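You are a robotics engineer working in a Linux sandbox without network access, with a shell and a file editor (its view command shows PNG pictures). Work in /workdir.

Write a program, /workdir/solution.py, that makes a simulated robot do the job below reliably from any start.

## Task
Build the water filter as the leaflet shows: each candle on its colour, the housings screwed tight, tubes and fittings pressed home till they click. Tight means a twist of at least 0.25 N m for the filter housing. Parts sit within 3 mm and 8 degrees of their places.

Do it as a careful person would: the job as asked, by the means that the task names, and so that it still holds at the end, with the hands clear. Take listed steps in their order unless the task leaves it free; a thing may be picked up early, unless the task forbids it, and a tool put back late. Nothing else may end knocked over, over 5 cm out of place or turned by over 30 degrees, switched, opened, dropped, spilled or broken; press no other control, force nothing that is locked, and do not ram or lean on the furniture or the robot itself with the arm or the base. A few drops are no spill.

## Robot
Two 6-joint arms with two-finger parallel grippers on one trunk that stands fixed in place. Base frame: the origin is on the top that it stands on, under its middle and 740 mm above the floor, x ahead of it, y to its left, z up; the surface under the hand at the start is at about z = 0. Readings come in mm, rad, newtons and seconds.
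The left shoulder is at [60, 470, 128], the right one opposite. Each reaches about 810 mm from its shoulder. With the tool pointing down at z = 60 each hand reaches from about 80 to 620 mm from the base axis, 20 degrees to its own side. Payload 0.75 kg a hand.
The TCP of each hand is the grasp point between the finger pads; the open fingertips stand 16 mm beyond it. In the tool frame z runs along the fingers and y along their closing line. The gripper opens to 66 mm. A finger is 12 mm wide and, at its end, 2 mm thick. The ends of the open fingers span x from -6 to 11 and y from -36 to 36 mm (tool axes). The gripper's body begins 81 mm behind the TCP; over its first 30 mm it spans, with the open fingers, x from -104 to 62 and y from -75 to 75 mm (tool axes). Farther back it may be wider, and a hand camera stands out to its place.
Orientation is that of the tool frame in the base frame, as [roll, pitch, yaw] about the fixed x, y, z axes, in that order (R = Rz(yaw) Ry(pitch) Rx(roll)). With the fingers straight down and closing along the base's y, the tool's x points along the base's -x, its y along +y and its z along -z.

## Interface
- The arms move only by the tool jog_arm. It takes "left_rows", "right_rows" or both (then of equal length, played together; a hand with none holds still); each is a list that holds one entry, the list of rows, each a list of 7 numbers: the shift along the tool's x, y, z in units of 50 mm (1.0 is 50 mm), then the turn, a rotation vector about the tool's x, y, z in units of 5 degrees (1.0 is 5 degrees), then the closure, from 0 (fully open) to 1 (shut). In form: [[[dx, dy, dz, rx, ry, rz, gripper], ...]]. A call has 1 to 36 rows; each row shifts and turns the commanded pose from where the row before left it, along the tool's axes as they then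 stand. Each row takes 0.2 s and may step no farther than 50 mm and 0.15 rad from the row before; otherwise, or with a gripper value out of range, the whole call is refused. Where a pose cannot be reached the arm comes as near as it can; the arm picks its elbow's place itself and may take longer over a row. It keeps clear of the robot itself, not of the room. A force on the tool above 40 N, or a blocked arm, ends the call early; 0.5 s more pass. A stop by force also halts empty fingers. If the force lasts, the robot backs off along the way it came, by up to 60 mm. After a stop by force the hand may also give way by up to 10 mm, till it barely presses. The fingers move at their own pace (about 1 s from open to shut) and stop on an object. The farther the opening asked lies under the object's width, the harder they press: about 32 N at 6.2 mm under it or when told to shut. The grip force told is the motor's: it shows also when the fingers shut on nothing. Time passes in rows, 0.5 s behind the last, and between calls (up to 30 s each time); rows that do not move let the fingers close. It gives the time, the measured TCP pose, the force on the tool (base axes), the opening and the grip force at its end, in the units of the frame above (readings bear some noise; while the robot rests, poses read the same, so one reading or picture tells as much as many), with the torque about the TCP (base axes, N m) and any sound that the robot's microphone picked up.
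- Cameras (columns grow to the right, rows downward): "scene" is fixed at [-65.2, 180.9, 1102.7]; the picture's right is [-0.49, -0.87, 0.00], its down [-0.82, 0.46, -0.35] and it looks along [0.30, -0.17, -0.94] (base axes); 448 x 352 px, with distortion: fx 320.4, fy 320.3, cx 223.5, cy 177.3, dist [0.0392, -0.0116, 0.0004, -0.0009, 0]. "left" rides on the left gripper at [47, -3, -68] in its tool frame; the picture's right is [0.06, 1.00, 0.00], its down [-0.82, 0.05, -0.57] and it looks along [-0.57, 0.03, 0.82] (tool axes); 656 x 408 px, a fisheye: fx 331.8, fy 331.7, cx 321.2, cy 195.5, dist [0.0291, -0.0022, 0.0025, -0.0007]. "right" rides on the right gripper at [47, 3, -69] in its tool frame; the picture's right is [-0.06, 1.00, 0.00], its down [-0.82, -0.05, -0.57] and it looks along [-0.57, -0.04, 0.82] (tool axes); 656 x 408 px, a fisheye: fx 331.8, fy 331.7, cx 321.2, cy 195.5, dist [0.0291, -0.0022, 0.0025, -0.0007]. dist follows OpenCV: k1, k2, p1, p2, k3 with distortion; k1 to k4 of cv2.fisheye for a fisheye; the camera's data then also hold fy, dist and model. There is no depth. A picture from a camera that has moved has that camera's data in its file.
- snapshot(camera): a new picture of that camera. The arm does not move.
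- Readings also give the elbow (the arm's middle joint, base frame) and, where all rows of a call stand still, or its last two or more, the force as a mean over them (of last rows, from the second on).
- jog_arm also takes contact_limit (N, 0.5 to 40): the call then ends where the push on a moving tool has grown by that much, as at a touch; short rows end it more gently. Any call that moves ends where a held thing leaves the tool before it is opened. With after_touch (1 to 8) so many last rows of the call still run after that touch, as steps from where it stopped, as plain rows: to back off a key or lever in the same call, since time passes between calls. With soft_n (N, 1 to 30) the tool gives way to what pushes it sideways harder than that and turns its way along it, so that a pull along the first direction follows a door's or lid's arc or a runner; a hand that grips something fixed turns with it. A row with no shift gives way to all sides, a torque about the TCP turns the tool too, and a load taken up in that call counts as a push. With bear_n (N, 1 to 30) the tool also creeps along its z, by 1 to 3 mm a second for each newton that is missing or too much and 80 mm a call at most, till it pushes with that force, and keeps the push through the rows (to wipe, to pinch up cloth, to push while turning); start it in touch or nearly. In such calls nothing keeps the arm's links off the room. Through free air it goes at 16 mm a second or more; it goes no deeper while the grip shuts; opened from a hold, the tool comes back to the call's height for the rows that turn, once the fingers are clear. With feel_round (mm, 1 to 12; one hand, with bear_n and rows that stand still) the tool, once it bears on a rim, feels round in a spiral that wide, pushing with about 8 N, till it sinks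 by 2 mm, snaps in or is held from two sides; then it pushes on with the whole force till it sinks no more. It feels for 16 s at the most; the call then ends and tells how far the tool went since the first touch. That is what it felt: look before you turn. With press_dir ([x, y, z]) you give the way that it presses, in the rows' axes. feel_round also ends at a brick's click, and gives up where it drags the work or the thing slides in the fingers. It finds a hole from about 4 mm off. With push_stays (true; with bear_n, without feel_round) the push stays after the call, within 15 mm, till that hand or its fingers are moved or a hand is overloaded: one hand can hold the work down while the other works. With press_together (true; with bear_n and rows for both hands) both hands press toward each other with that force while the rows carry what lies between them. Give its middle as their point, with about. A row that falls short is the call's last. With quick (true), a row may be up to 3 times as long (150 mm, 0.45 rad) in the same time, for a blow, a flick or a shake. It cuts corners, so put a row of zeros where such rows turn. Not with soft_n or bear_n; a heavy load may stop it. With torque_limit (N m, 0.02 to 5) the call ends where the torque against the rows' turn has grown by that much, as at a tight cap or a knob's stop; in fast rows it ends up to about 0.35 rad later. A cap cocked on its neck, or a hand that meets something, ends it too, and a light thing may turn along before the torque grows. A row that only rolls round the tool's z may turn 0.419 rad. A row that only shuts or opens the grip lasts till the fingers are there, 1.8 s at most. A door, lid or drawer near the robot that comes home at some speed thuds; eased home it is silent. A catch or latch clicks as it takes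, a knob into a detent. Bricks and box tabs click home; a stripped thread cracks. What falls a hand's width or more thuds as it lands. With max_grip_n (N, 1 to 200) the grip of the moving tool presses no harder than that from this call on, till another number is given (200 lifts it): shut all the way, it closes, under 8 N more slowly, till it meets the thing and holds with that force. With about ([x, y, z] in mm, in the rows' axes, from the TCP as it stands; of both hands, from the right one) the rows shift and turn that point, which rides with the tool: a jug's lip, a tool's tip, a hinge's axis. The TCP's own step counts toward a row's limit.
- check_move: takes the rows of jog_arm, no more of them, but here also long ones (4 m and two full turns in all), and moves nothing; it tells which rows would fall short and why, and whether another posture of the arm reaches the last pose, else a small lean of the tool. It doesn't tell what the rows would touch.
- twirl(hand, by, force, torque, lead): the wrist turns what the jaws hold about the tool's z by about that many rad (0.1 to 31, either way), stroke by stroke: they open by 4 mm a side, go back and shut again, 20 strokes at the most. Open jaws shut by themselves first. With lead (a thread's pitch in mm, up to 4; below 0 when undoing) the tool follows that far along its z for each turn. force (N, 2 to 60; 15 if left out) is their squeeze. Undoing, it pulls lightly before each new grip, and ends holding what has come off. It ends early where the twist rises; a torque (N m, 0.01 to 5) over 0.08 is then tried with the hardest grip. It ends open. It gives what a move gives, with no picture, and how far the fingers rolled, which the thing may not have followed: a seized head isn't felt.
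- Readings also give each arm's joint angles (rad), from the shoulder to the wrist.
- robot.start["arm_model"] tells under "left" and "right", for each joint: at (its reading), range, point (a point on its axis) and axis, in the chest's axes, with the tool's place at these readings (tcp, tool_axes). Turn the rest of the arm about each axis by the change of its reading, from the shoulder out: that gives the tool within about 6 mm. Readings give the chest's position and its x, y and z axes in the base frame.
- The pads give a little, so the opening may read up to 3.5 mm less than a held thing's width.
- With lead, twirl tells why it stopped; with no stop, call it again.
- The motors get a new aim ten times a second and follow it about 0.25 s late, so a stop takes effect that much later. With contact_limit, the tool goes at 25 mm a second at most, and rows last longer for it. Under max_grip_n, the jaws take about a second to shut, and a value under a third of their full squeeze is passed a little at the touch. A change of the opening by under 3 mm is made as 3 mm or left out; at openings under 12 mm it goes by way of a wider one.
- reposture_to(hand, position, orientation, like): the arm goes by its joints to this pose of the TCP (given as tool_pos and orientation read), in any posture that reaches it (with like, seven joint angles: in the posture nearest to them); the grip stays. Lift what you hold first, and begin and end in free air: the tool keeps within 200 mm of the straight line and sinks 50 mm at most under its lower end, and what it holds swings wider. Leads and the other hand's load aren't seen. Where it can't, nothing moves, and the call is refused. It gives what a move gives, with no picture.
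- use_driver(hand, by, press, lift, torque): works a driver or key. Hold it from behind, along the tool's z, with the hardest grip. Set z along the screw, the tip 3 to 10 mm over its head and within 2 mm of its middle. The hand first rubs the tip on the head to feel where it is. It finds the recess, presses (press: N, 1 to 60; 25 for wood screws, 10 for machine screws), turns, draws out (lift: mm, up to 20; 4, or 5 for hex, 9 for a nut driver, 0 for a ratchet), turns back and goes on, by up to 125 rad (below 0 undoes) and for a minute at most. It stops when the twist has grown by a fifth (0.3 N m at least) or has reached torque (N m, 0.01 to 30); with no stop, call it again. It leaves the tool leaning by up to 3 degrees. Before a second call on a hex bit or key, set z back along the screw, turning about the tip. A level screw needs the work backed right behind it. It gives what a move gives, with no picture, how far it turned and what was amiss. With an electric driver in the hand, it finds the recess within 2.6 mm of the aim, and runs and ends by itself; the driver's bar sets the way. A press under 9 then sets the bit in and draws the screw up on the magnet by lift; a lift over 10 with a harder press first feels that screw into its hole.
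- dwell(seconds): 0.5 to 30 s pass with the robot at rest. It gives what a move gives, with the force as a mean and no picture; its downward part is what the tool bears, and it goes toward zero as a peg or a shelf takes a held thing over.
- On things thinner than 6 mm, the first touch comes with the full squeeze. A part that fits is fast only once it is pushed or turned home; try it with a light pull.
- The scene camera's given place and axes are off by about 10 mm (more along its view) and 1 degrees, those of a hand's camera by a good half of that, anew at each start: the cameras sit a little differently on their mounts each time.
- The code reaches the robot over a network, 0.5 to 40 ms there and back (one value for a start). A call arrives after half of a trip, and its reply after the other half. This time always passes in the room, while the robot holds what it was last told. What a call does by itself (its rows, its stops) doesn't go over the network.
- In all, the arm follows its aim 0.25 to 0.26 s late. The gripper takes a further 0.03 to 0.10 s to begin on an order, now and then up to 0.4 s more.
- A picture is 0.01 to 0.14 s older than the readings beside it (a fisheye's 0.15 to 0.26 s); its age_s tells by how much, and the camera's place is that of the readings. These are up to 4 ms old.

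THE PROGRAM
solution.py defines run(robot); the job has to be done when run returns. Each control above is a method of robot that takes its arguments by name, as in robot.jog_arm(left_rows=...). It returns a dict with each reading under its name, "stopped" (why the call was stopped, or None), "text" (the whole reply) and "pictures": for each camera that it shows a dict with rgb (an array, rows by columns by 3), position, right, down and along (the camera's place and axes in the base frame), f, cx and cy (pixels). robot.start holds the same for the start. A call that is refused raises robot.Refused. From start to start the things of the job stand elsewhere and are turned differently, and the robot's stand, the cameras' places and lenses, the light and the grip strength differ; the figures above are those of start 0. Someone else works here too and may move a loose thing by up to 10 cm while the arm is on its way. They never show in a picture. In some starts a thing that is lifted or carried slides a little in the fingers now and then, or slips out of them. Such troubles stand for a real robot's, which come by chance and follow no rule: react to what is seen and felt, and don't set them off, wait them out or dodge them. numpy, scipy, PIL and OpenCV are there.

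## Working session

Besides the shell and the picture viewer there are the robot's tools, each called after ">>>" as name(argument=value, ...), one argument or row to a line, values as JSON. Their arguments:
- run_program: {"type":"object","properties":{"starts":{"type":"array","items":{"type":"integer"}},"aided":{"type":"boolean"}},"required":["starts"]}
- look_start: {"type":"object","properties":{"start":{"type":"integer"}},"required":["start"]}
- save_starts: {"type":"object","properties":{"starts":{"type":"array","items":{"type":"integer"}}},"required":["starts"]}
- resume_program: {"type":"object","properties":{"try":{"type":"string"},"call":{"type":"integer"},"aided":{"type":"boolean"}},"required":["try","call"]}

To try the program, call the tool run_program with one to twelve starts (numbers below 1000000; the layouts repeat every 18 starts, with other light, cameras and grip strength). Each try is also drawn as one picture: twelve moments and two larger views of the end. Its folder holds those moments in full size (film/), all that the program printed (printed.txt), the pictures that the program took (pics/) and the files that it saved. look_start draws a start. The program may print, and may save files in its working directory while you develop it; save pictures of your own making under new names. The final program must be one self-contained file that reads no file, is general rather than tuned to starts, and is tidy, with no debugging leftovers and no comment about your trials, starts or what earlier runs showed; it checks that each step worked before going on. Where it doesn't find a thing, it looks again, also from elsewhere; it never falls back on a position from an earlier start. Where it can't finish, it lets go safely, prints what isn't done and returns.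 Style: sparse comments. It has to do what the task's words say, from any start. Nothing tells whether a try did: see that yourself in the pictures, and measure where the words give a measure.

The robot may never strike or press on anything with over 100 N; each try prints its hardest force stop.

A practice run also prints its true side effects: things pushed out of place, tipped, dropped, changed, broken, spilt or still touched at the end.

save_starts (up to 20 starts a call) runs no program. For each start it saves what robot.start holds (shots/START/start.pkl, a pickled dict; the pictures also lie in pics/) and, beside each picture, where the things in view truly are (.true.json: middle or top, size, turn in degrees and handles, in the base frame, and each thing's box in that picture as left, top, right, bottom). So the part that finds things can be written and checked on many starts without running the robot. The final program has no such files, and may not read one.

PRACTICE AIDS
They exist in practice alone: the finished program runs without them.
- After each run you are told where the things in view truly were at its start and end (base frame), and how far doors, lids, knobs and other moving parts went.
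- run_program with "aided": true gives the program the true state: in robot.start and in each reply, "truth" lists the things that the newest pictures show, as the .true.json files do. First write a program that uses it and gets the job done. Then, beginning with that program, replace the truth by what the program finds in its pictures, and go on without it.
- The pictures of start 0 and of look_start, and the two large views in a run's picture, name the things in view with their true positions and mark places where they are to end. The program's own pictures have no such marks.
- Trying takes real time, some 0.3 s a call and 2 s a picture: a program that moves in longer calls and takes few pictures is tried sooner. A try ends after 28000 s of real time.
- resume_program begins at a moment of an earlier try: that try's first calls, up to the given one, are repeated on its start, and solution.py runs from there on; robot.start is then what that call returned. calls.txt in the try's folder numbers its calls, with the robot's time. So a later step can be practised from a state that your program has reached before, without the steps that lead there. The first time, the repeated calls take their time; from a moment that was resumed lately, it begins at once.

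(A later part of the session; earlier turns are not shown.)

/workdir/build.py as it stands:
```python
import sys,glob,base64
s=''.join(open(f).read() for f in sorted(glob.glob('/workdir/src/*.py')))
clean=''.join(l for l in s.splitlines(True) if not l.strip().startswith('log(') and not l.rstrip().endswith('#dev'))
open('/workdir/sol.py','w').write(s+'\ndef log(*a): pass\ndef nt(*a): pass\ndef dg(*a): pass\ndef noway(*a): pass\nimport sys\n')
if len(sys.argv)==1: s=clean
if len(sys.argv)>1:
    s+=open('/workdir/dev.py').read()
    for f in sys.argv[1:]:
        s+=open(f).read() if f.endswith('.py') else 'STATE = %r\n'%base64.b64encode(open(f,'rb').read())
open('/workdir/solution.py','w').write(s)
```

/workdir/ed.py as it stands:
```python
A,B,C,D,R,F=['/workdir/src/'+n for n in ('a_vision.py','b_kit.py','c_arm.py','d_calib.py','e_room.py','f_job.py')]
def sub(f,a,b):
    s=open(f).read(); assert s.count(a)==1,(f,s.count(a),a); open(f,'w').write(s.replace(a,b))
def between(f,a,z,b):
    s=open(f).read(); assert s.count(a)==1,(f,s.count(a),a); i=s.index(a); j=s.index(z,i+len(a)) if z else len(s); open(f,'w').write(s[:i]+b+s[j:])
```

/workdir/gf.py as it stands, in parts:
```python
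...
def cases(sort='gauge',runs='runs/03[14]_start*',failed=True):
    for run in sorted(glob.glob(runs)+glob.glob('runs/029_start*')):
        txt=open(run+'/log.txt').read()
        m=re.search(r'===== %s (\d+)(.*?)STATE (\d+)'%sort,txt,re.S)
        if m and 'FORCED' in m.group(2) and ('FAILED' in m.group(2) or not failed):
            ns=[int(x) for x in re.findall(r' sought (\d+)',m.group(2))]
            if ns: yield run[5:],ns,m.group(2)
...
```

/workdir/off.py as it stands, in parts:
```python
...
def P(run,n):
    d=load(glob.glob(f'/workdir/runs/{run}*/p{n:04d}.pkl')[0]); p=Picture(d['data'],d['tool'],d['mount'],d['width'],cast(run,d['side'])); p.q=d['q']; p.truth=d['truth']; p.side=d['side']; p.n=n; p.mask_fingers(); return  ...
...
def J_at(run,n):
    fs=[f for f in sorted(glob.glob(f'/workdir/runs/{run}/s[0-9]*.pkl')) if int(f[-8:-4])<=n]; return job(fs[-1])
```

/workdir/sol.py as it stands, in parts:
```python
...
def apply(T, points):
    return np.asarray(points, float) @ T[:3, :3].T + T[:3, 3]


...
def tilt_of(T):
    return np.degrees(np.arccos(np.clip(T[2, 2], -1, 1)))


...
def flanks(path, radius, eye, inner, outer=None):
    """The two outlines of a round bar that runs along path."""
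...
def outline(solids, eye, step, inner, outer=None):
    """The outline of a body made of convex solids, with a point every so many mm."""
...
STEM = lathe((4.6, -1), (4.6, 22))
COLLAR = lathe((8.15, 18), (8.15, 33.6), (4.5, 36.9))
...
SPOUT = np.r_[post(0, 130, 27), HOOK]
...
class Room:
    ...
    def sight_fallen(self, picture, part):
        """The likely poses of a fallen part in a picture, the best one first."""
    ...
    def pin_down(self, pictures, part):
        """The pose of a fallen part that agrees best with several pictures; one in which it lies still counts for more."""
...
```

```bash
cd /workdir && cat src/b_kit.py
```

```text
# ---------------------------------------------------------------- the kit

DOWN = pose(np.diag([-1., 1., -1.]))
PLATE, DISC, COLLET = 30., 44., 47.8
NEAR_ROW, LEAFLET, NEEDLE = -66.9, 425., 135.
IN_TRAY, FLAT = ('tube', 'gauge', 'elbow'), ('tube', 'elbow', 'spout')
BOSSES = {'cream': 90., 'black': 0., 'green': -90.}
COLLETS = [(NEAR_ROW, y, 'blue') for y in (70, 20, -20, -70)] + [(NEAR_ROW, 120, 'black'), (0, 147.9, 'orange')]
HEAD_POSTS = ([(0, y, 23.5, PLATE, DISC) for y in BOSSES.values()] + [(0, y, 6, DISC, 56) for y in BOSSES.values()] +
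              [(x, y, 8, PLATE, COLLET) for x, y, _ in COLLETS] + [(0, -147.9, 8, PLATE, COLLET), (NEAR_ROW, -120, 3, PLATE, 46)])
PLATE_POSTS = [(x, y, 24, -9, PLATE - 3) for x in (-68, -25, 18) for y in np.linspace(-148, 148, 11)]


def plate_sides(z, colour):
    x0, x1, y = -89.9, 39.33, 169.7
    sides = [([x0, -y + 6, z], [x0, y - 6, z], [-1, 0, 0], 60), ([x1, -y + 6, z], [x1, y - 6, z], [1, 0, 0], 60),
             ([x0 + 6, y, z], [x1 - 6, y, z], [0, 1, 0], 30), ([x0 + 6, -y, z], [x1 - 6, -y, z], [0, -1, 0], 30)]
    return [line(*side, colour, 'wood') for side in sides]


def head_model(eye):
    edges = [circle([0, y, DISC], 19.9, 48, colour, 'grey') for colour, y in BOSSES.items()]
    for x, y, colour in COLLETS:
        edges.append(far(circle([x, y, COLLET], 7.88, 28, colour, 'grey'), eye, .1))
        edges.append(near(circle([x, y, 45.5], 7.93, 28, colour, 'grey'), eye, .1))
    edges.append(far(circle([0, -147.9, COLLET], 5.2, 30, 'grey', 'dark', hole=True), eye, .1))
    return edges + [far(side, eye, 0) for side in plate_sides(28.17, 'white')] + [near(side, eye) for side in plate_sides(6.5, 'grey')]


def ring_model(eye):
    return flanks(circle([0, 0, 2], 26.2, 60, None).points, 2, eye, 'red')


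def candle_model(colour):
    return lambda eye: [far(circle([0, 0, 75], 19.1, 60, 'white'), eye, 0), near(circle([0, 0, 70.2], 18.8, 60, None, colour), eye, .1),
                        circle([0, 0, 75], 6.3, 30, 'white', hole=True), *flanks(post(10, 66, 16), 18.5, eye, colour),
                        near(circle([0, 0, 5], 18.5, 60, colour), eye, .08)]


DOME = lathe((27.15, 18), (27.15, 88.3), (25.2, 92.7), (18.3, 96.8), (12.8, 99.2))
BUNG_CAP = lathe((12, 8.9), (12, 16), (11.6, 17))
KNOB = np.r_[lathe((14, 1), (14, 15.5), n=10), lathe((11, 19))]
BARREL = shift(z=33.3) @ turn('x', -90)
ELBOW = [lathe((8.3, 20.9), (8.3, 33)), lathe(*bend(0, 33.8, 8.6, -30, 80, 10)[:, 1:], n=40),
         apply(BARREL, lathe((7.8, 0), (7.8, 18.6), (7, 22)))]
STEM = lathe((4.6, -1), (4.6, 22))
COLLAR = lathe((8.15, 18), (8.15, 33.6), (4.5, 36.9))
HOOK = np.r_[bend(26, 135, 26, 180, 90, 12), bend(38.5, 135, 26, 90, 0, 12), post(132, 125, 3, y=64.5)]
SPOUT = np.r_[post(0, 130, 27), HOOK]


def tube_path(foot):
    return np.r_[[[0, 25, foot]], bend(14.6, 38.4, 10.4, 0, 90, 5), bend(-14.6, 38.4, 10.4, 90, 180, 5), [[0, -25, foot]]]


def bowl_model(eye):
    glass = outline([DOME], eye, 2, None)
    return [keep(glass, glass.points[:, 2] > 19), far(circle([0, 0, 14.15], 27.6, 90, 'blue', hole=True), eye, -.15)]


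def housing_model(eye):
    return [near(circle([0, 0, 0], 28.2, 90, 'blue'), eye, .02), *bowl_model(eye)]


def knob_model(eye):
    """The knob's glossy side mirrors the ground, so only its top rim can be trusted."""
    edge = outline([KNOB], eye, .7, 'petrol')
    return [keep(edge, edge.points[:, 2] > 12)]


def gauge_model(eye):
    return [circle([0, 0, 42], 18.3, 90, 'white', 'dark'), near(circle([0, 0, 26.7], 20, 60, None), eye, .05)]


def mouth_model(eye):
    return [circle([0, 0, 22.4], 4.7, 24, None, hole=True)] if unit(eye - 22.4 * UP)[2] > .3 else []


def elbow_model(*solids):
    return lambda eye: [outline(solids, eye, .9, 'amber'), *placed(mouth_model, BARREL)(eye)]


def shoulder_model(eye):
    """The spout is a mirror: what faces upward stands out best, which is the shoulder of its collar and its hook."""
    edge, toward = outline([COLLAR[60:]], eye, .7, 'grey'), unit(eye * [1, 1, 0])
    beside = np.abs(edge.points @ np.cross(UP, toward)) > 5.3
    return [keep(edge, beside | (edge.points @ toward > 0)), near(circle([0, 0, 36.9], 4.5, 30, None), eye, .2)]


def spout_model(eye):
    return shoulder_model(eye) + flanks(HOOK, 4, eye, None)


def spout_foot_model(eye):
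    edge = outline([COLLAR, lathe((3.55, -1.9), (4.45, -1), (4.5, 60))], eye, 1., None)
    return shoulder_model(eye) + [keep(edge, edge.points[:, 2] < 32.6)]


def disc(outer, inner=0.):
    return lambda x, y: np.maximum(np.hypot(x, y) - outer, inner - np.hypot(x, y) if inner else -outer)


def bar(y0, y1, radius):
    return lambda x, y: np.hypot(x, y - np.clip(y, y0, y1)) - radius


def cloud(points, radius):
    return [(x, y, radius, z - radius, z + radius) for x, y, z in points]


# A part's frame lies at the middle of its foot. model: its edges as it stands; whole: those with its stem free. rest: its pose
# where it is kept. mark: the material, the height and the shape of its top; yaws: the turns of that shape that differ; nudges:
# other poses that show much the same top. posts: upright cylinders (x, y, radius, bottom, top) that it fills.
Kind = namedtuple('Kind', 'count model rest mark posts yaws nudges whole', defaults=([0], [], None))
KINDS = {
    'ring': Kind(3, ring_model, shift(z=16), ('red', 2, disc(28.5, 23.8)), [(0, 0, 28, 0, 4)]),
    **{colour + ' candle': Kind(1, candle_model(colour), shift(), ('white', 75, disc(18.5, 5.9)), [(0, 0, 18.5, 0, 75)])
       for colour in BOSSES},
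    'bung': Kind(3, body('ochre', 1.1, BUNG_CAP), shift(z=5), ('yellow', 14, disc(12.5)), [(0, 0, 5.5, 0, 9), (0, 0, 12, 9, 17)]),
    'housing': Kind(3, housing_model, shift(), ('glass', 88, disc(27)), [(0, 0, 28, 0, 100)]),
    'tube': Kind(2, body('blue', 1.3, *pipe(tube_path(17.5), 4.75)), shift(z=5), ('blue', 49, bar(-24, 24, 5)),
                 [(0, y, 5, 0 if abs(y) > 20 else 44, 53) for y in np.linspace(-25, 25, 7)], range(-90, 90, 15),
                 [shift(y=8), shift(y=-8)], body('blue', 1., *pipe(tube_path(0), 4.75))),
    'gauge': Kind(1, gauge_model, shift(z=5), ('white', 42, disc(18.3)), [(0, 0, 5, 0, 27), (0, 0, 20, 27, 42)]),
    'elbow': Kind(1, elbow_model(*ELBOW), shift(z=4.5) @ turn('x', -4), ('orange', 33, bar(0, 15, 8)),
                  [(0, 0, 5, 0, 21), (0, 0, 8, 21, 41), (0, 15, 8, 25, 41)], range(-180, 180, 30),
                  [shift(y=7) @ turn('z', yaw) @ shift(y=-7) for yaw in (180, 35, -35, 145, -145, 70, -70, 110, -110)],
                  elbow_model(*ELBOW, STEM)),
    'knob': Kind(1, knob_model, shift(), ('teal', 12, disc(14)), [(0, 0, 13.5, 0, 19)], [0], [turn('z', 12), turn('z', 24)]),
    'spout': Kind(1, shoulder_model, shift(z=5) @ turn('x', -2), None,
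                  [(0, 0, 8.5, 0, 35), (0, 0, 5, 35, 135), *cloud(HOOK[::2], 5.5)], whole=spout_foot_model),
}


def with_underside(model, radius):
    return lambda eye: model(eye) + [circle([0, 0, 0], radius, 20, None)] * bool(unit(eye)[2] < -.25)


def lying_candle_model(colour):
    def model(eye):
        ends = outline([lathe((19, 0), (19, 75))], eye, 2, None)
        return [keep(ends, np.abs(ends.points[:, 2] - 37.5) > 34), *flanks(post(8, 67, 26), 18.5, eye, colour),
                seam(18.8, 4.8, -1, eye, colour), seam(18.8, 70.2, 1, eye, colour)]
    return model


def lying_housing_model(eye):
    edge = outline([DOME, lathe((28.2, 0), (28.2, 14))], eye, 2, None)
    return [keep(edge, edge.points[:, 2] > 19), keep(edge._replace(inner='blue'), edge.points[:, 2] < 13), seam(28, 14.2, 1, eye, 'blue')]


def lying_gauge_model(eye):
    return [outline([lathe((20, 26.7), (20, 42))], eye, 2.5, None)] + gauge_model(eye)[:int(unit(eye - 42 * UP)[2] > .1)]


def lying_spout_model(eye):
    return [outline([COLLAR, STEM], eye, 2.5, None), *flanks(SPOUT[8:], 4.2, eye, None)]


# How a part looks after a fall. colour, middle: its most telling patch and how far up it that lies; tilts: those to look for;
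# rests: those at which it lies still on level ground; backs: how it looks from above when it is upside down.
Fallen = namedtuple('Fallen', 'model colour middle tilts rests backs', defaults=[()])
FALLEN = {
    'ring': Fallen(ring_model, 'red', 2, (0, 22, 42), (0,)),
    **{colour + ' candle': Fallen(lying_candle_model(colour), colour, 37.5, (0, 65, 90), (0, 180, 90)) for colour in BOSSES},
    'bung': Fallen(with_underside(body('ochre', 1.1, BUNG_CAP, lathe((5.8, 0), (5.8, 9))), 5.8), 'yellow', 11,
                   (0, 49, 90, 180), (0, 49, 90, 180)),
    'housing': Fallen(lying_housing_model, 'blue', 7, (0, 70, 90, 110), (0, 90)),
    'tube': Fallen(body('blue', 2., *pipe(tube_path(0), 4.75)), 'blue', 33, (0, 60, 90, 120), (90,)),
    'gauge': Fallen(with_underside(lying_gauge_model, 4.2), 'white', 42, (0, 58, 90), (58, 90, 180),
                    [KINDS['gauge']._replace(rest=shift(z=42 + ground) @ DOWN, mark=('black', 29, disc(20, 7))) for ground in (0, PLATE)]),
    'elbow': Fallen(body('orange', 1.3, *ELBOW, STEM), 'orange', 27, (0, 90, -90), (90,)),
    'knob': Fallen(with_underside(body('petrol', 1., KNOB), 3), 'teal', 9.5, (0, 90, 180), (0, 90, 180)),
    'spout': Fallen(lying_spout_model, 'grey', 90, (), (90,)),
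}


def merit(found):
    return found.hits - .7 * (found.tried - found.hits)


def fallen_candidates(picture, fallen, tilt, spots):
    """Poses about these spots in which the outline of a fallen part best encloses its colours."""
    steps, matches, guesses = np.array(list(product(range(-24, 25, 3), repeat=2))), {}, []
    for spot, yaw in product(spots, range(0, 360, 15)):
        T, score = upright(spot, yaw) @ turn('y', tilt) @ shift(z=-fallen.middle), np.zeros(len(steps))
        seen = inv(picture.camera) @ T
        for edge, side in product(fallen.model(inv(seen)[:3, 3]), (1, -1)):
            if edge.inner not in matches:
                matches[edge.inner] = cv2.GaussianBlur(np.float32(tint(picture.img, edge.inner)), (0, 0), 1.5)
            edge = keep(edge, picture.shows(apply(seen, edge.points)))
            u, v = (picture.project(apply(seen, edge.points - 2 * side * edge.outward)).round().astype(int)[:, None] + steps).T
            score += side * matches[edge.inner].take(v * picture.free.shape[1] + u, mode='clip').sum(1)
        pixel = picture.project(apply(inv(picture.camera), spot)) + steps[score.argmax()]
        guesses.append((score.max(), pose(p=picture.on_level(pixel, spot[2]) - spot) @ T))
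    return [T for _, T in sorted(guesses, key=lambda guess: -guess[0])[:6]]


def candidates(picture, kind):
    """Poses at which the picture shows the top of such a part."""
    colour, height, shape = kind.mark
    colours, seen, spots = picture.plan_view(apply(kind.rest, height * UP)[2])
    match = (tint(colours, colour) * seen).astype(np.float32)
    x, y = np.meshgrid(*[np.arange(-34., 35, 2)] * 2)
    scores = []
    for yaw in np.radians(kind.yaws):
        gap = shape(x * np.cos(yaw) + y * np.sin(yaw), y * np.cos(yaw) - x * np.sin(yaw))
        inside, beside = gap < 0, (gap > 1) & (gap < 6)
        beside = beside / np.maximum(np.hypot(x, y), 3) ** 2
        scores.append(cv2.filter2D(match, -1, inside / inside.sum() - beside / beside.sum()))
    best, which, found = np.max(scores, 0), np.argmax(scores, 0), []
    while best.max() > .38 and len(found) < 7:
        peak = np.unravel_index(best.argmax(), best.shape)
        found.append(upright(spots[peak], kind.yaws[which[peak]]) @ pose(kind.rest[:3, :3]) @ shift(z=-height))
        best[np.linalg.norm(spots - spots[peak], axis=-1) < 30] = 0
    return found


def refine(picture, model, T, sigma, reaches=(10, 6, 3, 2), nudges=(), enough=.7):
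    return best_fit([(picture, picture.camera, model)], T, sigma, reaches, nudges, enough)


def read_dial(picture, T):
    """The gauge's pose, turned about its stem as its red needle shows."""
    seen = inv(picture.camera) @ refine(picture, gauge_model, T, spread(2, .01), (6, 3, 2)).T
    spokes = lathe(*product(range(4, 13), [42]), n=360).reshape(-1, 360, 3)
    red, green, _ = picture.sample(picture.project(apply(seen, spokes))).mean(0).T
    return T @ turn('z', np.argmax(red / (green + .01)) - NEEDLE)


def find_border(pictures, heading, beyond, longest):
    """The nearest straight end of the wooden top toward a heading: a frame with x across it, and its seen length."""
    way, points = turn('z', heading)[:3, 0], []
    for picture in pictures:
        colours, seen, spots = picture.plan_view(0.)
        wood, pale = (seen & (tint(colours, name) > .4) for name in ('wood', 'grey'))
        step = -np.round(way[1::-1]).astype(int)
        ends = wood & ~np.roll(wood, step, (0, 1)) & np.roll(pale, 8 * step, (0, 1)) & (spots @ way > beyond)
        points.append(spots[ends])
    points, lines = np.concatenate(points), []
    for yaw in heading + np.arange(-25, 25.1, 1):
        x, y, _ = apply(turn('z', -yaw), points).T
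        for level in np.unique(np.round(x / 4) * 4):
            along = np.unique(np.round(y[np.abs(x - level) < 4] / 4)) * 4
            if len(along) > 35:
                along = max((along[(along >= first) & (along < first + longest)] for first in along), key=len)
                lines.append((len(along) - .15 * level / np.cos(np.radians(yaw - heading)), yaw, level, along[1], along[-2]))
    if not lines:
        return None, 0
    _, yaw, level, first, last = max(lines)
    return turn('z', yaw) @ shift(level, (first + last) / 2), last - first
```

```bash
cd /workdir && cat gf.py; echo ------; cat off.py; echo ------; cat sp5.py; echo -----; cat dev.py; echo ----; cat exp.py; echo ----; cat exp_drop.py; echo ---; cat exp_spout.py
```

```text
from off import *
import re,sys
def cases(sort='gauge',runs='runs/03[14]_start*',failed=True):
    for run in sorted(glob.glob(runs)+glob.glob('runs/029_start*')):
        txt=open(run+'/log.txt').read()
        m=re.search(r'===== %s (\d+)(.*?)STATE (\d+)'%sort,txt,re.S)
        if m and 'FORCED' in m.group(2) and ('FAILED' in m.group(2) or not failed):
            ns=[int(x) for x in re.findall(r' sought (\d+)',m.group(2))]
            if ns: yield run[5:],ns,m.group(2)
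if __name__=='__main__':
    ims=[]
    for run,ns,t in cases():
        ps=[P(run,n) for n in ns[:5]]
        tr=[[t for t in p.truth if 'gauge' in t['name']] for p in ps]
        print(run,ns[:5],[(t[0]['centre'],t[0]['tilt']) for t in tr if t][:1],re.findall(r'TROUBLE \d+ (.*)',t)[-1])
        t=[t[0] for t in tr if t]
        if t and run.startswith('034'):
            for p in ps[:4]: ims.append(show(p,scale=2,crop=(t[0]['centre'],80)))
    mont(ims,4,'v/a.png')
------
from sol import *
import pickle,glob
from mont import mont
np.set_printoptions(precision=2, suppress=True, linewidth=200)
def load(f): return pickle.load(open(f,'rb'))
def dg(T):
    x = to_vec(T); return np.r_[x[:3], np.degrees(x[3:])]
_C={}
def cast(run,side):
    if (run,side) not in _C:
        ds=[d for d in map(load,sorted(glob.glob(f'/workdir/runs/{run}/p00[0-5]*.pkl'))) if d['side']==side][1:6]
        _C[run,side]=np.median([Picture(d['data'],0,0,0).cast for d in ds],0) if ds else None
    return _C[run,side]
def P(run,n):
    d=load(glob.glob(f'/workdir/runs/{run}*/p{n:04d}.pkl')[0]); p=Picture(d['data'],d['tool'],d['mount'],d['width'],cast(run,d['side'])); p.q=d['q']; p.truth=d['truth']; p.side=d['side']; p.n=n; p.mask_fingers(); return p
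def show(p,items=(),scale=1,crop=None,reach=2):
    im=cv2.resize(np.ascontiguousarray(p.data['rgb'][...,::-1]),None,fx=scale,fy=scale,interpolation=cv2.INTER_CUBIC)
    def dots(uv,col):
        for q in (np.asarray(uv).reshape(-1,2)+.5)*scale-.5:
            if 0<=q[0]<im.shape[1]-1 and 0<=q[1]<im.shape[0]-1: im[int(q[1]):int(q[1])+2,int(q[0]):int(q[0])+2]=col
    for T,model in items:
        Tc=inv(p.camera)@T
        if not callable(model): dots(p.project(apply(Tc,model)),(255,0,255)); continue
        for e in model(inv(Tc)[:3,3]):
            dots(p.project(apply(Tc,e.points)),(0,0,255)); dots(p.trace(Tc,e,reach)[1],(0,255,0))
    if crop is not None:
        c,h=crop; c=np.asarray(c,float)
        if len(c)==3: c=p.project(apply(inv(p.camera),c))
        im=cv2.getRectSubPix(im,(int(2*h*scale),int(2*h*scale)),tuple(float(round(v*scale))+.5 for v in c))
    cv2.putText(im,str(p.n),(3,14),0,.5,(0,255,255),1)
    return im
def rect(p,T,ax,ay,rx,ry,s=2,step=20):
    X,Y=np.meshgrid(np.arange(rx[0],rx[1],1/s),np.arange(ry[0],ry[1],1/s))
    Q=X[...,None]*np.array(ax,float)+Y[...,None]*np.array(ay,float)
    uv=p.project(apply(inv(p.camera)@T,Q)).astype(np.float32)
    im=cv2.remap(np.ascontiguousarray(p.data['rgb'][...,::-1]),uv,None,cv2.INTER_CUBIC)
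    ov=im.copy()
    for x in np.arange(np.ceil(rx[0]/step)*step,rx[1],step):
        u=int((x-rx[0])*s); cv2.line(ov,(u,0),(u,9999),(0,255,0),1); cv2.putText(im,'%d'%x,(u+1,10),0,.33,(0,0,255),1)
    for y in np.arange(np.ceil(ry[0]/step)*step,ry[1],step):
        v=int((y-ry[0])*s); cv2.line(ov,(0,v),(9999,v),(0,255,0),1); cv2.putText(im,'%d'%y,(1,v-1),0,.33,(0,0,255),1)
    return cv2.addWeighted(im,.8,ov,.2,0)
def job(f):
    n,arms,room,parts=load(glob.glob(f)[0]); J=Job.__new__(Job)
    for side in arms:
        a=Arm.__new__(Arm); vars(a).update(arms[side]); a.q=a.zero; a.width=66; setattr(J,side,a)
    J.room=Room([J.right,J.left]); vars(J.room).update(room)
    for p,d in zip(J.room.parts,parts): vars(p).update(d); p.name=p.name.replace('lost ',''); p.kind=KINDS[p.name]
    J.loads={J.right:None,J.left:None}; J.busy=None; J.robot=type('R',(),dict(n=0,t=0))
    return J
if __name__=='__main__':
    import sys
    mont([show(P(sys.argv[1],int(n))) for n in sys.argv[3:]],int(sys.argv[2]),'/workdir/v/a.png')
def J_at(run,n):
    fs=[f for f in sorted(glob.glob(f'/workdir/runs/{run}/s[0-9]*.pkl')) if int(f[-8:-4])<=n]; return job(fs[-1])
------
from sp import *
import sol
from multiprocessing import Pool
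sol.TINTS['steel']=(None,[(.42,.27)],[(.25,.38)])
S=load('spouts.pkl'); V={'109':(1597,1591),'110':(1737,1731),'112':(1244,1238),'114':(1049,1046),'116':(1209,1206),'117':(1532,1535,1541),'120':(1634,1640)}
def mk(c,r): return lambda eye:[outline([COLLAR,STEM],eye,2.5,c),*flanks(SPOUT[8:],r,eye,c)]
def one(a):
    run,ns,T=a; J=J_at(run,ns[-1]+3); part=J.room.parts[-1]; part.T=None; part.hold=None; part.lost=True
    ps=[P(run,n) for n in V[run[-3:]]]; s=run[-3:]; ims=[]
    cs={p.n:J.room.spout_candidates(p) for p in ps}; J.room.spout_candidates=lambda p:cs[p.n]
    for c,r in ((None,4.2),('steel',4.2),('steel',3.5),('grey',3.5)):
        sol.FALLEN['spout']=FALLEN['spout']._replace(model=mk(c,r)); b=J.room.pin_down(ps,part)
        s+=' | %s t%.0f %.2f'%(apply(b.T,[0,0,48]).round(),tilt_of(b.T),b.hits/b.tried)
        if (c,r)==('steel',3.5): ims=[show(p.behind(J.room.blinds(part)),[(b.T,mk(c,r))],1.5,(apply(b.T,[0,15,85]),110)) for p in ps[:2]]
    return s,ims
if __name__=='__main__':
    out=Pool(2).map(one,S)
    for s,_ in out: print(s)
    mont([i for _,ims in out for i in ims],5,'v/a.png')
-----


CALLS=[]
import sys, pickle, traceback, time
np.set_printoptions(precision=2, suppress=True, linewidth=200)
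_log = open('log.txt', 'w')
def log(*a, **k):
    print(*a, file=_log, **k); _log.flush()
def dg(T):
    x = to_vec(T); return np.r_[x[:3], np.degrees(x[3:])]
class Spy:
    def __init__(s, robot, n=0):
        s._r = robot; s.n = n; s.start = robot.start; s.Refused = robot.Refused; s.truth = None; s.t = 0
    def __getattr__(s, name):
        f = getattr(s._r, name)
        def call(**kw):
            r = f(**kw); s.n += 1; s.truth = r.get('truth') or s.truth; s.t = r.get('t', s.t)
            if name=='jog_arm': CALLS.append((s.n,sys._getframe(2).f_code.co_name,sys._getframe(3).f_code.co_name,kw,{k:v for k,v in r.items() if k=='t' or k=='stopped' or k.startswith(list(kw)[0][:4])}))
            extra = [l for l in r['text'].split('\n') if not l.startswith(('left', 'right', 'chest', 't:', 'taken', 'stops so far', 'stopped in', 'hardest press'))]
            if extra or r.get('stopped'): log('   #%d t=%.0f' % (s.n, s.t), name, (r.get('stopped') or '').split('; the comm')[0], extra)
            return r
        return call
_look = Arm.look
PICS = []
def _dlook(self, *a, **k):
    p = _look(self, *a, **k)
    n = self.robot.n
    pickle.dump(dict(data=p.data, tool=p.tool, mount=p.mount, width=p.width, q=p.q, side=self.side, truth=self.robot.truth), open('p%04d.pkl' % n, 'wb'))
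    p.n = n
    return p
Arm.look = _dlook
STATE = None
def save_state(J):
    arms = {a.side: {k: getattr(a, k) for k in ('offsets', 'base', 'slack', 'mount', 'closure', 'axes', 'points', 'zero', 'limits', 'home', 'side', 'cast')} for a in (J.right, J.left)}
    room = {k: v for k, v in vars(J.room).items() if k != 'parts'}
    parts = [{k: v for k, v in vars(p).items() if k not in ('kind', 'model')} for p in J.room.parts]
    pickle.dump((J.robot.n, arms, room, parts), open('s%04d.pkl' % J.robot.n, 'wb')); log('STATE', J.robot.n); pickle.dump(CALLS,open('calls.pkl','wb'))
def checkpoint(J):
    J.right.jog(J.right.still(1)); save_state(J)
def begin(robot):
    if STATE is None:
        J = Job(Spy(robot)); J.prepare(); checkpoint(J); return J
    import base64
    n, arms, room, parts = pickle.loads(base64.b64decode(STATE)); robot = Spy(robot, n)
    init = Arm.__init__
    def restore(a, robot, side):
        a.robot = robot; a.heard = ''; vars(a).update(arms[side]); a.read(robot.start)
    Arm.__init__ = restore; J = Job(robot); Arm.__init__ = init
    vars(J.room).update(room)
    for p, d in zip(J.room.parts, parts): vars(p).update(d); p.kind = KINDS[p.name]
    J.loads[J.right] = next((p for p in J.room.parts if p.hold is not None), None); J.busy = J.left if J.left.tool[1, 3] < 350 else J.right
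    return J
TN={'cream candle':'sediment','black candle':'carbon','green candle':'mineral'}
def nt(J,name,T):
    name=getattr(name,'name',name); name=TN.get(name,name)
    ts=[t for t in J.robot.truth or [] if name in t['name']]
    if ts:
        t=min(ts,key=lambda t:np.linalg.norm(np.array(t['centre'][:2])-T[:2,3])); return 'TRUE %s z%s tilt %s yaw %s'%(t['centre'][:2],t['foot_top_z'],t['tilt'],t['yaw'])
    return ''
def noway(room,arm,goal,part):
    pickle.dump((arm.side,arm.q,arm.width,goal,part and (part.name,part.hold),room.posts(part)),open('w%04d.pkl'%arm.robot.n,'wb')); return arm.robot.n
----
def run(robot):
    J=begin(robot); t0=time.time()
    def guard(f,*a):
        try: f(*a)
        except Exception as e:
            log('FAILED',f.__name__,a[:1],e if isinstance(e,Trouble) else traceback.format_exc())
            try:
                arm=J.busy; J.recover(arm); J.put_back(arm)
            except Exception:
                log(traceback.format_exc())
                if J.loads[arm]: J.let_go(arm)
            return True
    ps=J.persist
    def persist(step,f,n=5):
        n0=J.robot.n
        def limited():
            if J.robot.n>n0+260: raise RuntimeError('too long')
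            return step()
        try: ps(limited,f,n)
        except RuntimeError: raise Trouble(f)
    J.persist=persist
    n=sum(p.done for p in J.room.parts)
    for k,(name,place) in enumerate(STEPS):
        if k<n or J.robot.n>2300: continue
        guard(J.clear_way,name,place)
        if guard(J.install,name,place):
            p=max((p for p in J.room.parts if p.name==name and not p.done),key=lambda p:len(p.tried)+p.lost); p.done=True
            if name=='housing' and not p.fitted: J.room.parts.remove(p)
        checkpoint(J)
    guard(J.finish); log('END',J.robot.n,J.robot.t); pickle.dump(CALLS,open('calls.pkl','wb'))
----
import random
_travel=travel; DROPPED=set(); SHARE=.5
def travel(room,arm,goal,part=None):
    if part is None or part in DROPPED or sys._getframe(1).f_code.co_name not in('hook','carry','cover'): return _travel(room,arm,goal,part)
    DROPPED.add(part)
    if part.name not in FALLEN or random.random()>CHANCE.get(part.sort,0): return _travel(room,arm,goal,part)
    jog=arm.jog
    def cut(rows,**o):
        k=random.randint(1,max(len(rows)-2,1)); return jog(rows[:k]+[r[:6]+[max(0.,1-(part.width+14)/66)] for r in rows[k:k+3]]+[[0.]*6+[max(0.,1-(part.width+14)/66)]]*2,**o)
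    arm.jog=cut
    try: _travel(room,arm,goal,part)
    except Trouble: pass
    finally: del arm.jog
    arm.slack=np.zeros(6); log(' FORCED DROP',arm.robot.n,(arm.tool@part.hold)[:3,3]); arm.grip(0)
    raise Trouble('dropped')
CHANCE=dict(ring=.3,candle=.4,bung=.4,housing=.4,tube=.5,gauge=.7,elbow=.7,knob=.8)
---
CHANCE=dict(candle=.3,gauge=1,elbow=1,bung=.15,tube=.15)
_install=Job.install
def install(J,name,place):
    part=J.room.parts[-1]; arm=J.right
    if name=='spout' and part.hold is not None and random.random()<.5:
        log('===== spout',J.robot.n); J.use(arm); jog=arm.jog
        def cut(rows,**o):
            k=random.randint(1,max(len(rows)-2,1)); return jog(rows[:k]+[r[:6]+[.6] for r in rows[k:k+3]]+[[0.]*6+[.6]]*2,**o)
        arm.jog=cut
        try: _travel(J.room,arm,shift(z=41)@part.source@inv(part.hold),part)
        except Trouble: pass
        finally: del arm.jog
        arm.slack=np.zeros(6); log(' SPOUT DROP',arm.robot.n,(arm.tool@part.hold)[:3,3]); arm.grip(OPEN); arm.grip(0); J.recover(arm); part.lost=True
        for spot in ((300,60),(200,-60),(400,-100),(300,-180),(190,-240),(400,-280),(300,-400)): J.look_at(arm,np.array(spot,float),300)
        return
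    _install(J,name,place)
    if name=='spout':
        for k in range(2):
            for p in J.look_at(arm,apply(part.T,[0,20,0]),330+40*k,-15+30*k):
                head=J.see_head(p,part)
                f=refine(p.behind(J.room.screens(part)),spout_model,head@place,spread((3,3,2),(3,3,10)),(8,5,3,2),[turn('z',y) for y in (8,-8,16,-16)],.6)
                log(' SPOUT AT',p.n,dg(inv(head@place)@f.T),f.hits,f.tried)
Job.install=install
```

```bash
cd /workdir && cat src/c_arm.py; cat rs.py; cat ds.py; cat rl.py
```

```text
# ---------------------------------------------------------------- the arms

JOINTS = [0, 1, 3, 4, 5, 6]
OPEN = 66.
PLAY = np.array([4.5, 7.5, 7.3, 2.4, .8, 3.6]) / 1000
STIFFNESS = np.array([320., 320., 320., 55., 55., 55.]) * 1000


def hand_at(p, yaw=0., lean=0., bank=0.):
    """Fingers down; lean swings them ahead about their closing line, bank swings them sideways."""
    return upright(p, yaw) @ turn('x', bank) @ turn('y', -lean) @ DOWN


class Arm:
    def __init__(self, robot, side):
        self.robot, self.side = robot, side
        start = robot.start
        model = start['arm_model'][side]
        self.axes = unit(np.array(model['axis'], float)[JOINTS])
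        self.points = np.array(model['point'], float)[JOINTS] + start['chest position']
        self.zero = np.array(model['at'])[JOINTS]
        self.limits = np.array(model['range'])[JOINTS]
        self.home = pose(Rotation.from_matrix(np.array(model['tool_axes']).T).as_matrix(),
                         np.add(model['tcp'], start['chest position']))
        self.offsets, self.base, self.slack = np.zeros(6), np.zeros(3), np.zeros(6)
        self.heard, self.cast, self.elbow_room = '', None, None
        self.read(start)
        self.closure = 1 - min(self.width / OPEN, 1.)
        shot = start['pictures'][side]
        axes = Rotation.from_matrix(np.array([shot['right'], shot['down'], shot['along']]).T).as_matrix()
        self.mount = inv(self.tool) @ pose(axes, shot['position'])

    def links(self, q):
        T, axes, points = np.eye(4), [], []
        for axis, point, angle in zip(self.axes, self.points, q - self.zero):
            axes.append(T[:3, :3] @ axis)
            points.append(apply(T, point))
            R = rot(axis * angle)
            T = T @ pose(R, point - R @ point)
        return T @ self.home, np.array(axes), np.array(points)

    def chain(self, q):
        T, axes, points = self.links(q)
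        return T, np.c_[np.cross(axes, T[:3, 3] - points), axes].T

    def bones(self, q):
        """Both ends of the crook of the upper arm, and points along the forearm."""
        _, axes, points = self.links(q)
        crook = points[1] + .98 * rot(-.2 * axes[1]) @ (points[2] - points[1])
        return np.r_[[crook - 38 * axes[1], crook + 38 * axes[1]], np.linspace(points[2], points[4], 5)]

    def solve(self, T, q):
        for _ in range(40):
            now, J = self.chain(q)
            miss = np.r_[T[:3, 3] - now[:3, 3], 200 * rotvec(T[:3, :3] @ now[:3, :3].T)]
            if np.abs(miss).max() < .005:
                return q
            J[3:] *= 200
            step = np.linalg.solve(J.T @ J + 4 * np.eye(6), J.T @ miss)
            q = q + step * min(1., .5 / np.abs(step).max())
        return None

    def true_pose(self, q):
        return pose(p=self.base) @ self.chain(q + self.offsets)[0]

    def joints_for(self, T):
        """Joint readings that put the fingers at T, elbow up and wrist unflipped; None if there are none."""
        T = pose(p=-self.base) @ T
        wrist = T[:3, 3] - 200 * T[:3, 2] - self.points[1]
        heading = np.arctan2(wrist[1], wrist[0])
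        sign = self.axes[0, 2]
        twist = (heading - np.arctan2(-T[0, 1], T[1, 1]) + np.pi) % (2 * np.pi) - np.pi
        q = self.solve(T, np.array([sign * heading, 0, 1.6, 0, 1.4, sign * twist]))
        if q is None:
            return None
        q = q - self.offsets
        inside = (q > self.limits[:, 0] + .04).all() and (q < self.limits[:, 1] - .04).all()
        return q if inside and q[2] > .4 and q[4] > .3 and abs(q[3]) < 1.45 and self.elbow_room(q) > -7 else None

    def read(self, reply):
        self.reply = reply
        told = pose(Rotation.from_euler('xyz', reply[self.side + '_orientation']).as_matrix(), reply[self.side + '_tool_pos'])
        coarse = np.array(reply[self.side + '_joint angles'])[JOINTS]
        q = self.solve(told, coarse)
        self.q = coarse if q is None or np.abs(q - coarse).max() > .01 else q
        self.width = reply[self.side + '_gripper_width']
        self.force, self.torque = np.array(reply[self.side + '_force']), np.array(reply[self.side + '_torque'])
        self.heard += reply.get('heard') or ''

    @property
    def tool(self):
        return self.true_pose(self.q)

    def jog(self, rows, **options):
        for k in range(0, len(rows), 36):
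            self.read(self.robot.jog_arm(**{self.side + '_rows': [rows[k:k + 36]]}, **options))
            if self.reply['stopped']:
                break
        return self.reply

    def still(self, n):
        return [[0., 0., 0., 0., 0., 0., self.closure]] * n

    def rows(self, A, B, stride):
        way, spin = B[:3, 3] - A[:3, 3], rotvec(A[:3, :3].T @ B[:3, :3])
        n = max(1, int(np.ceil(max(np.linalg.norm(way) / stride, np.linalg.norm(spin) / .14))))
        return [[*map(float, (A[:3, :3] @ rot(spin * k / n)).T @ way / n / 50), *map(float, np.degrees(spin) / n / 5), self.closure]
                for k in range(n)]

    def drive(self, goals, stride, wait=0, **options):
        """Runs through joint goals in straight lines, taking up the play that friction leaves in each joint."""
        before, aim = self.q, self.chain(self.q + self.slack)[0]
        q, slack, rows = self.q, self.slack, []
        for goal in goals:
            (A, _), (B, J) = self.chain(q), self.chain(goal)
            ending = np.linalg.lstsq(J, np.r_[B[:3, 3] - A[:3, 3], rotvec(B[:3, :3] @ A[:3, :3].T)], rcond=None)[0]
            moves = np.abs(ending) > 4e-4
            slack = np.where(moves, np.sign(ending) * np.maximum(PLAY, np.sign(ending) * slack), slack)
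            target = self.chain(goal + slack)[0]
            rows += self.rows(aim, target, stride)
            q, aim = goal, target
        self.jog(rows + self.still(wait), **options)
        ran = np.abs(self.q - before) > .002
        left = np.clip(q + slack - self.q, -1.6 * PLAY, 1.6 * PLAY)
        self.slack = np.where(ran & moves, np.sign(ending) * PLAY, left)
        if self.reply['stopped']:
            self.slack = np.zeros(6)
        return self.reply['stopped']

    def move(self, *path, stride=40., wait=0, **options):
        goals = [self.joints_for(T) for T in path]
        if any(goal is None for goal in goals):
            raise Trouble('a pose is out of reach')
        return self.drive(goals, stride, wait, **options)

    def reach(self, *path, **options):
        if self.move(*path, **options):
            raise Trouble('the %s arm was stopped' % self.side)

    def unbend(self, T):
        """Takes a nearly straight arm to T by its joints; on a straight path its elbow could fold the wrong way."""
        if self.q[2] < .6:
            angles = Rotation.from_matrix(T[:3, :3]).as_euler('xyz')
            with suppress(self.robot.Refused):
                self.read(self.robot.reposture_to(hand=self.side, position=T[:3, 3].tolist(), orientation=angles.tolist(),
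                                                  like=np.insert(self.joints_for(T), 2, 0).tolist()))

    def back_off(self, distance):
        """Draws back along the fingers, as far as the arm can."""
        way = (self.tool @ shift(z=-share * distance) for share in (1, .8, .6, .4, .2))
        self.move(next((T for T in way if self.joints_for(T) is not None), self.tool), stride=10)

    def push(self, rows, **options):
        self.jog(self.still(rows), **options)
        self.slack = np.zeros(6)

    def bear(self, force, point):
        """Winds the soft joints up so that a point of the tool pushes with this force alone."""
        T, J = self.chain(self.q)
        wanted = np.r_[force + self.force, np.cross(T[:3, :3] @ point, force) + 1000 * self.torque]
        self.jog(self.rows(T, self.chain(self.q + J.T @ wanted / STIFFNESS)[0], 3.))
        self.slack = np.zeros(6)

    def may_go(self, T):
        """Whether the robot lets the hand come down to T, which it may refuse beside its own plinth."""
        inward = (self.points[1] - T[:3, 3]) * [1, 1, 0]
        if np.linalg.norm(inward) > 230:
            return True
        T = pose(p=3 * unit(inward) - 2 * UP) @ T
        goals = [self.joints_for(goal) for goal in (shift(z=200 - T[2, 3]) @ T, T @ shift(z=-50), T)]
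        if any(q is None for q in goals):
            return False
        poses = [self.chain(q)[0] for q in (*np.linspace(self.q, goals[0], 4), *goals[1:])]
        rows = [[*map(float, to_vec(inv(a) @ b) / spread(50, 5)), .4] for a, b in zip(poses, poses[1:])]
        return 'fall short' not in self.robot.check_move(**{self.side + '_rows': [rows]})['text']

    def settle(self, T, tip=(0, 0, 15), within=.5, height=1., tries=8):
        """Brings a point of the tool to where pose T puts it; small errors are left to the finer wrist joints."""
        tip = np.asarray(tip, float)
        for k in range(tries):
            now = self.tool
            miss = np.r_[apply(T, tip) - apply(now, tip), rotvec(T[:3, :3] @ now[:3, :3].T)]
            if np.hypot(*miss[:2]) < within and abs(miss[2]) < height and np.linalg.norm(miss[3:]) < .02:
                return True
            J = self.chain(self.q + self.offsets)[1]
            J[:3] += np.cross(J[3:].T, now[:3, :3] @ tip).T
            weight = np.array([1, 1, .6 * within / height, 30, 30, 30])
            J, miss = J * weight[:, None], miss * weight
            best = None
            for used in ([3, 4], [3, 4, 5], [0, 3, 4, 5], [1, 3, 4, 5], [2, 3, 4, 5], [1, 2, 3, 4, 5], [0, 1, 2, 3, 4, 5]):
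                step = np.zeros(6)
                step[used] = np.linalg.lstsq(J[:, used], miss, rcond=None)[0]
                cost = np.sum((J @ step - miss) ** 2) + np.sum((J[:, used] * .0008) ** 2)
                if best is None or cost < best[0]:
                    best = cost, step
            if self.drive([self.q + min(.7 if k > 1 else 1, .12 / np.abs(best[1]).max()) * best[1]], 10.):
                return False
        return False

    def grip(self, width, **options):
        self.closure = float(np.clip(1 - width / OPEN, 0, 1))
        self.jog(self.still(2), **options)
        return self.width

    def look(self, masked=True):
        self.jog(self.still(1))
        reply = self.robot.snapshot(camera=self.side)
        self.heard += reply.get('heard') or ''
        picture = Picture(reply['pictures'][self.side], self.tool, self.mount, self.width, self.cast)
        picture.q = self.q
        if masked:
            picture.mask_fingers()
        return picture
import sys,glob,re
for d in sorted(glob.glob('runs/%s*'%sys.argv[1]),key=lambda d:int(d.split('start')[1])):
    L=open(d+'/log.txt').read(); out=[]
    for sec in L.split('===== ')[1:]:
        name=re.match(r'[a-z ]+',sec)[0].strip(); n=re.search(r'\d+',sec)[0]
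        tr=re.findall(r'TROUBLE (\d+) (.*)',sec); fl='FAILED' in sec
        x={k:sec.count(' '+k+' ') for k in ('over','felt','nudge','AFTER')}
        bits=[]
        if x['over']>1: bits.append('over%d'%x['over'])
        if x['AFTER']>1: bits.append('go%d'%x['AFTER'])
        bits+=['%s:%s'%(a,b.replace('the ','').replace(name,'')[:22]) for a,b in tr]
        if 'left the tool' in sec: bits.append('DROP')
        if fl: bits.append('**FAILED**')
        if 'Traceback' in sec: bits.append('TRACEBACK')
        if bits: out.append('%s@%s[%s]'%(name.split()[-1],n,' '.join(bits)))
    print(d.split('start')[1],' '.join(out))
import sys,glob,re,collections
S=collections.defaultdict(list); other=[]
for d in sorted(glob.glob('runs/%s*'%sys.argv[1]),key=lambda d:int(d.split('start')[1])):
    L=open(d+'/log.txt').read(); s=d.split('start')[1]
    for sec in L.split('===== ')[1:]:
        name=re.match(r'[a-z ]+',sec)[0].strip(); n=re.search(r'\d+',sec)[0]; fl='FAILED' in sec
        tr=[t.replace('the ','').replace(name,'').strip()[:14] for t in re.findall(r'TROUBLE \d+ (.*)',sec) if t!='dropped']
        tr=','.join('%s*%d'%kv if kv[1]>1 else kv[0] for kv in collections.Counter(tr).items())+' TB'*('Traceback' in sec)
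        end=re.findall(r'STATE (\d+)',sec); c=int(end[0])-int(n) if end else 0
        if 'FORCED DROP' in sec or 'left the tool' in sec: S[name.split()[-1]].append((fl,'%s@%s'%(s,n)+('[%s]'%tr if tr else '')))
        elif fl or tr: other.append('%s %s@%s[%s]%s'%(name.split()[-1],s,n,tr,'FAIL'*fl))
for k,v in S.items(): print(k,'ok %d/%d'%(sum(not f for f,_ in v),len(v)),*[t for f,t in v if not f and '[' in t],'\n   FAIL',*[t for f,t in v if f])
print('OTHER',*other)
import sys,random,collections,time,re
from off import *
import sol
class Pic:
    n=0; camera=np.eye(4)
    def behind(s,p): return s
def jog(a,rows,**o):
    T=a.chain(a.q)[0]; J.robot.n+=1
    for r in rows: T=T@from_vec(np.array(r[:6])*spread(50,5))
    q=a.solve(T,getattr(a,'want',a.q)); a.q=a.want=q
    p=J.loads[a]; a.width=max(66*(1-rows[-1][6]),p.width if p else 53 if sys._getframe(2).f_code.co_name=='screw' else 0)
    a.force=np.zeros(3); a.torque=np.array([0,0,1]); a.reply={'stopped':'x' if 'torque_limit' in o else None,a.side+'_finger_force':0}
    if sys._getframe(1).f_code.co_name=='bear': a.heard+='snap'
    return a.reply
dr=Arm.drive
def drive(a,goals,*x,**k): a.want=goals[-1]; a.slack=0*a.slack; return dr(a,goals,*x,**k)
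sol.PLAY=0*sol.PLAY
Arm.jog=jog; Arm.drive=drive; Arm.look=lambda a:Pic(); Arm.may_go=lambda a,T:True
sol.refine=lambda p,m,T,*a,**k: Fit(T,100,120)
sol.read_dial=lambda p,T: PART.truly
lg=Job.let_go
def let_go(s,a): p=s.loads[a]; lg(s,a); p.truly=p.T@p.rel
Job.let_go=let_go
gr=Job.grasp
def grasp(s,a,p,w): p.rel=inv(p.T)@p.truly; gr(s,a,p,w)
Job.grasp=grasp
OUT=[]
def log(*a):
    if a[0]==' TROUBLE': OUT.append('!'+str(a[2])[-18:])
    if a[0]==' relay?': OUT.append('d%.0f/r%.0f'%a[1:3])
    if a[0]==' plan': OUT.append('%s%d'%(a[1][0].upper(),a[2]))
    if a[0]==' lay': OUT.append('lay(%d,%d t%.0f)'%(*a[2][:2],a[3]))
sol.log=log; sol.dg=dg
RUNS=[r[5:] for r in sorted(glob.glob('runs/03[02]_start*')) if r[-2:] not in('63','87')]
def setup(sort,seed):
    global J,PART
    random.seed(seed); run=random.choice(RUNS)
    k=random.choice([i for i,(n,_) in enumerate(STEPS) if n.split()[-1]==sort]); name,place=STEPS[k]
    J=job(sorted(glob.glob(f'runs/{run}/s[0-9]*.pkl'))[k]); R=J.room; J.robot.Refused=KeyboardInterrupt
    R.update=lambda p:R.parts; R.map_ground=lambda *a:None
    for a in (J.right,J.left): a.q=a.joints_for(hand_at([280,np.sign(a.points[0,1])*400,260])); a.heard=''; a.closure=0.
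    for p in R.parts:
        p.truly=p.T
        if p.source is not None and p.sort in('candle','housing'): R.ground[np.linalg.norm(CELLS-p.source[:3,3],axis=2)<55]=0
    R.ground[(R.ground==30)&(CELLS[...,0]<200)&(CELLS[...,1]>-310)&(CELLS[...,1]<0)&(np.linalg.norm(CELLS,axis=2)>60)]=0
    if sort=='elbow': J.fetch_spout()
    ps=[p for p in R.parts if p.name==name and not p.done]
    if name!='bung': ps.sort(key=lambda p:np.inf if p.T is None else np.linalg.norm(p.T[:3,3]-J.right.points[1]))
    part=PART=ps[0]
    if part.T is None: return
    if part.sort in('candle','housing','knob'): R.ground[np.linalg.norm(CELLS-part.T[:3,3],axis=2)<50]=0
    R.ground.flat[R.on_plate(CELLS.reshape(-1,3))]=30
    for _ in range(500):
        u=random.random(); p=(u*part.T+(1-u)*R.head@place)[:3,3]*[1,1,0]+[random.gauss(0,40),random.gauss(0,40),0]
        T=turn('z',random.uniform(0,360))@turn('y',random.choice([t for t in FALLEN[name].rests if t%180 or t and sort!='candle'] or [0]))@turn('z',random.choice((0,180)) if sort in FLAT else random.uniform(0,360))
        on=R.on_plate(p); T=pose(p=p+30*on*UP-[*part.middle(T)[:2,3],part.lowest(T)])@T; pts=apply(T,part.points())
        g=R.ground[tuple(np.round((pts-CELLS[0,0])[:,:2]/CELL).astype(int).T)]
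        if R.gaps(pts,R.posts(part)).min()>2 and (g==30*on).mean()>.9 and R.gaps(pts.mean(0)[None],R.posts(part))[0]>8: break
    else: return
    part.source=part.T; part.T=part.truly=T; part.lost=part.moved=True; part.tried=[np.eye(4)]
    R.sight_fallen=lambda p,part:[Fit(part.truly,100,120)]; R.pin_down=lambda ps,part:Fit(part.truly,100,120)
    OUT[:]=[]
    return J,part,name,place,run,p
if __name__=='__main__':
  for sort in sys.argv[1].split(','):
    for seed in range(int(sys.argv[2]),int(sys.argv[3])):
        s=setup(sort,seed)
        if not s: continue
        J,part,name,place,run,p=s; t=time.time(); ps=J.persist; J.persist=lambda a,b,n=5:ps(a,b,min(n,12))
        try: J.install(name,place); r='ok'
        except Trouble: r='FAIL'
        o=[x for i,x in enumerate(OUT) if x not in OUT[max(i-3,0):i]]
        print(sort,seed,run[-2:],'(%d,%d)'%tuple(p[:2]),r,part.relays,'%ds'%(time.time()-t),*o[:14],flush=True)
```

```bash
cd /workdir && cat > /tmp/e.py <<'E'
import sys; sys.path.insert(0,'/workdir')
from ed import *
sub(B,"return [outline([COLLAR, STEM], eye, 2.5, None), *flanks(SPOUT[8:], 4.2, eye, None)]","return [outline([COLLAR, STEM], eye, 2.5, 'grey'), *flanks(SPOUT[8:], 3.5, eye, 'grey')]")
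E
python3 /tmp/e.py && python3 build.py && cat > gf2.py <<'E'
from off import *
from gf import cases
from multiprocessing import Pool
def one(a):
    run,ns=a; J=J_at(run,ns[0]); part=next(p for p in J.room.parts if p.name=='gauge'); part.T=None; part.lost=True; part.hold=None
    ps=[P(run,n) for n in ns[:4]]
    tr=[t for p in ps for t in p.truth if 'gauge' in t['name']]
    s=run+' true %s t%s'%(tr[0]['centre'],tr[0]['tilt']) if tr else run+' none'
    for p in ps:
        f=J.room.sight_fallen(p,part); s+=' | %s'%(apply(f[0].T,[0,0,21]).round()[:2] if f else '-')
    try:
        b=J.room.pin_down(ps[:3],part); s+='  => %s t%.0f %d/%d'%(apply(b.T,[0,0,21]).round(),tilt_of(b.T),b.hits,b.tried)
    except ValueError: s+=' nothing'
    return s
if __name__=='__main__':
    cs=[(r,ns) for r,ns,_ in cases(failed=False)]
    for s in Pool(2).imap(one,cs): print(s,flush=True)
E
OMP_NUM_THREADS=1 timeout 560 python3 gf2.py
```

```text
029_start49 true [353.0, 145.0, 26.0] t0 | [321.  24.] | - | - | -  => [321.  24.  20.] t90 125/267
029_start50 true [231.0, 116.0, 26.0] t0 | [221. 123.]  => [221. 130.  20.] t21 60/78
029_start53 true [247.0, -46.0, 47.0] t69 | [ 314. -225.] | - | - | [278.  89.]  => [ 307. -221.   50.] t90 19/27
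029_start54 true [297.0, 23.0, 20.0] t90 | - | - | - | - nothing
031_start73 true [231.0, 144.0, 26.0] t0 | - | - | [ 344. -371.] | -  => [ 356. -366.   55.] t152 26/45
031_start74 true [210.0, 13.0, 29.0] t130 | - | - | - | - nothing
031_start77 true [235.0, -11.0, 50.0] t92 | [432. 112.] | - | - | [486. 149.]  => [431. 108.  63.] t163 32/73
031_start78 true [222.0, -41.0, 51.0] t23 | [ 320. -193.]  => [ 321. -193.   50.] t90 16/17
031_start80 true [224.0, 21.0, 21.0] t0 | [230.  23.]  => [233.  48.  20.] t90 65/140
031_start81 true [311.0, 159.0, 33.0] t49 | [327. 146.]  => [322. 148.  29.] t50 55/67
031_start83 true [319.0, 51.0, 22.0] t97 | - | - | [320.  53.] | [ 400. -447.]  => [319.  53.  21.] t97 209/304
031_start84 true [224.0, 110.0, 65.0] t1 | - | - | - | - nothing
034_start109 true [238.0, 23.0, 21.0] t180 | - | - | - | - nothing
034_start110 true [210.0, 20.0, 35.0] t72 | - | - | - | - nothing
034_start111 true [244.0, -11.0, 20.0] t90 | [252. -16.] | - | -  => [251. -18.  20.] t90 58/193
034_start112 true [336.0, 148.0, 62.0] t2 | - | [225.  81.] | - | [420. 110.]  => [234.  44.  21.] t180 181/207
034_start114 true [226.0, -31.0, 51.0] t0 | [226. -28.]  => [237. -12.  45.] t58 46/143
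034_start115 true [407.0, -11.0, 21.0] t180 | - | [286.  52.] | [401. -89.] | [431. -18.]  => [399. -90.  20.] t90 61/164
034_start116 true [242.0, 11.0, 21.0] t180 | - | - | [228.   5.] | -  => [227.   9.  15.] t58 66/127
034_start117 true [253.0, -31.0, 51.0] t23 | - | - | - | [273. -33.] nothing
034_start118 true [277.0, 61.0, 20.0] t90 | [303.  51.] | -  => [298.  40.  48.] t166 48/142
034_start119 true [305.0, 30.0, 20.0] t90 | [307.  36.] | [130.  44.] | -  => [128.  37.  15.] t58 83/140
034_start120 true [236.0, -40.0, 51.0] t17 | - | - | [ 159. -192.]  => [ 153. -198.   15.] t58 47/87
```

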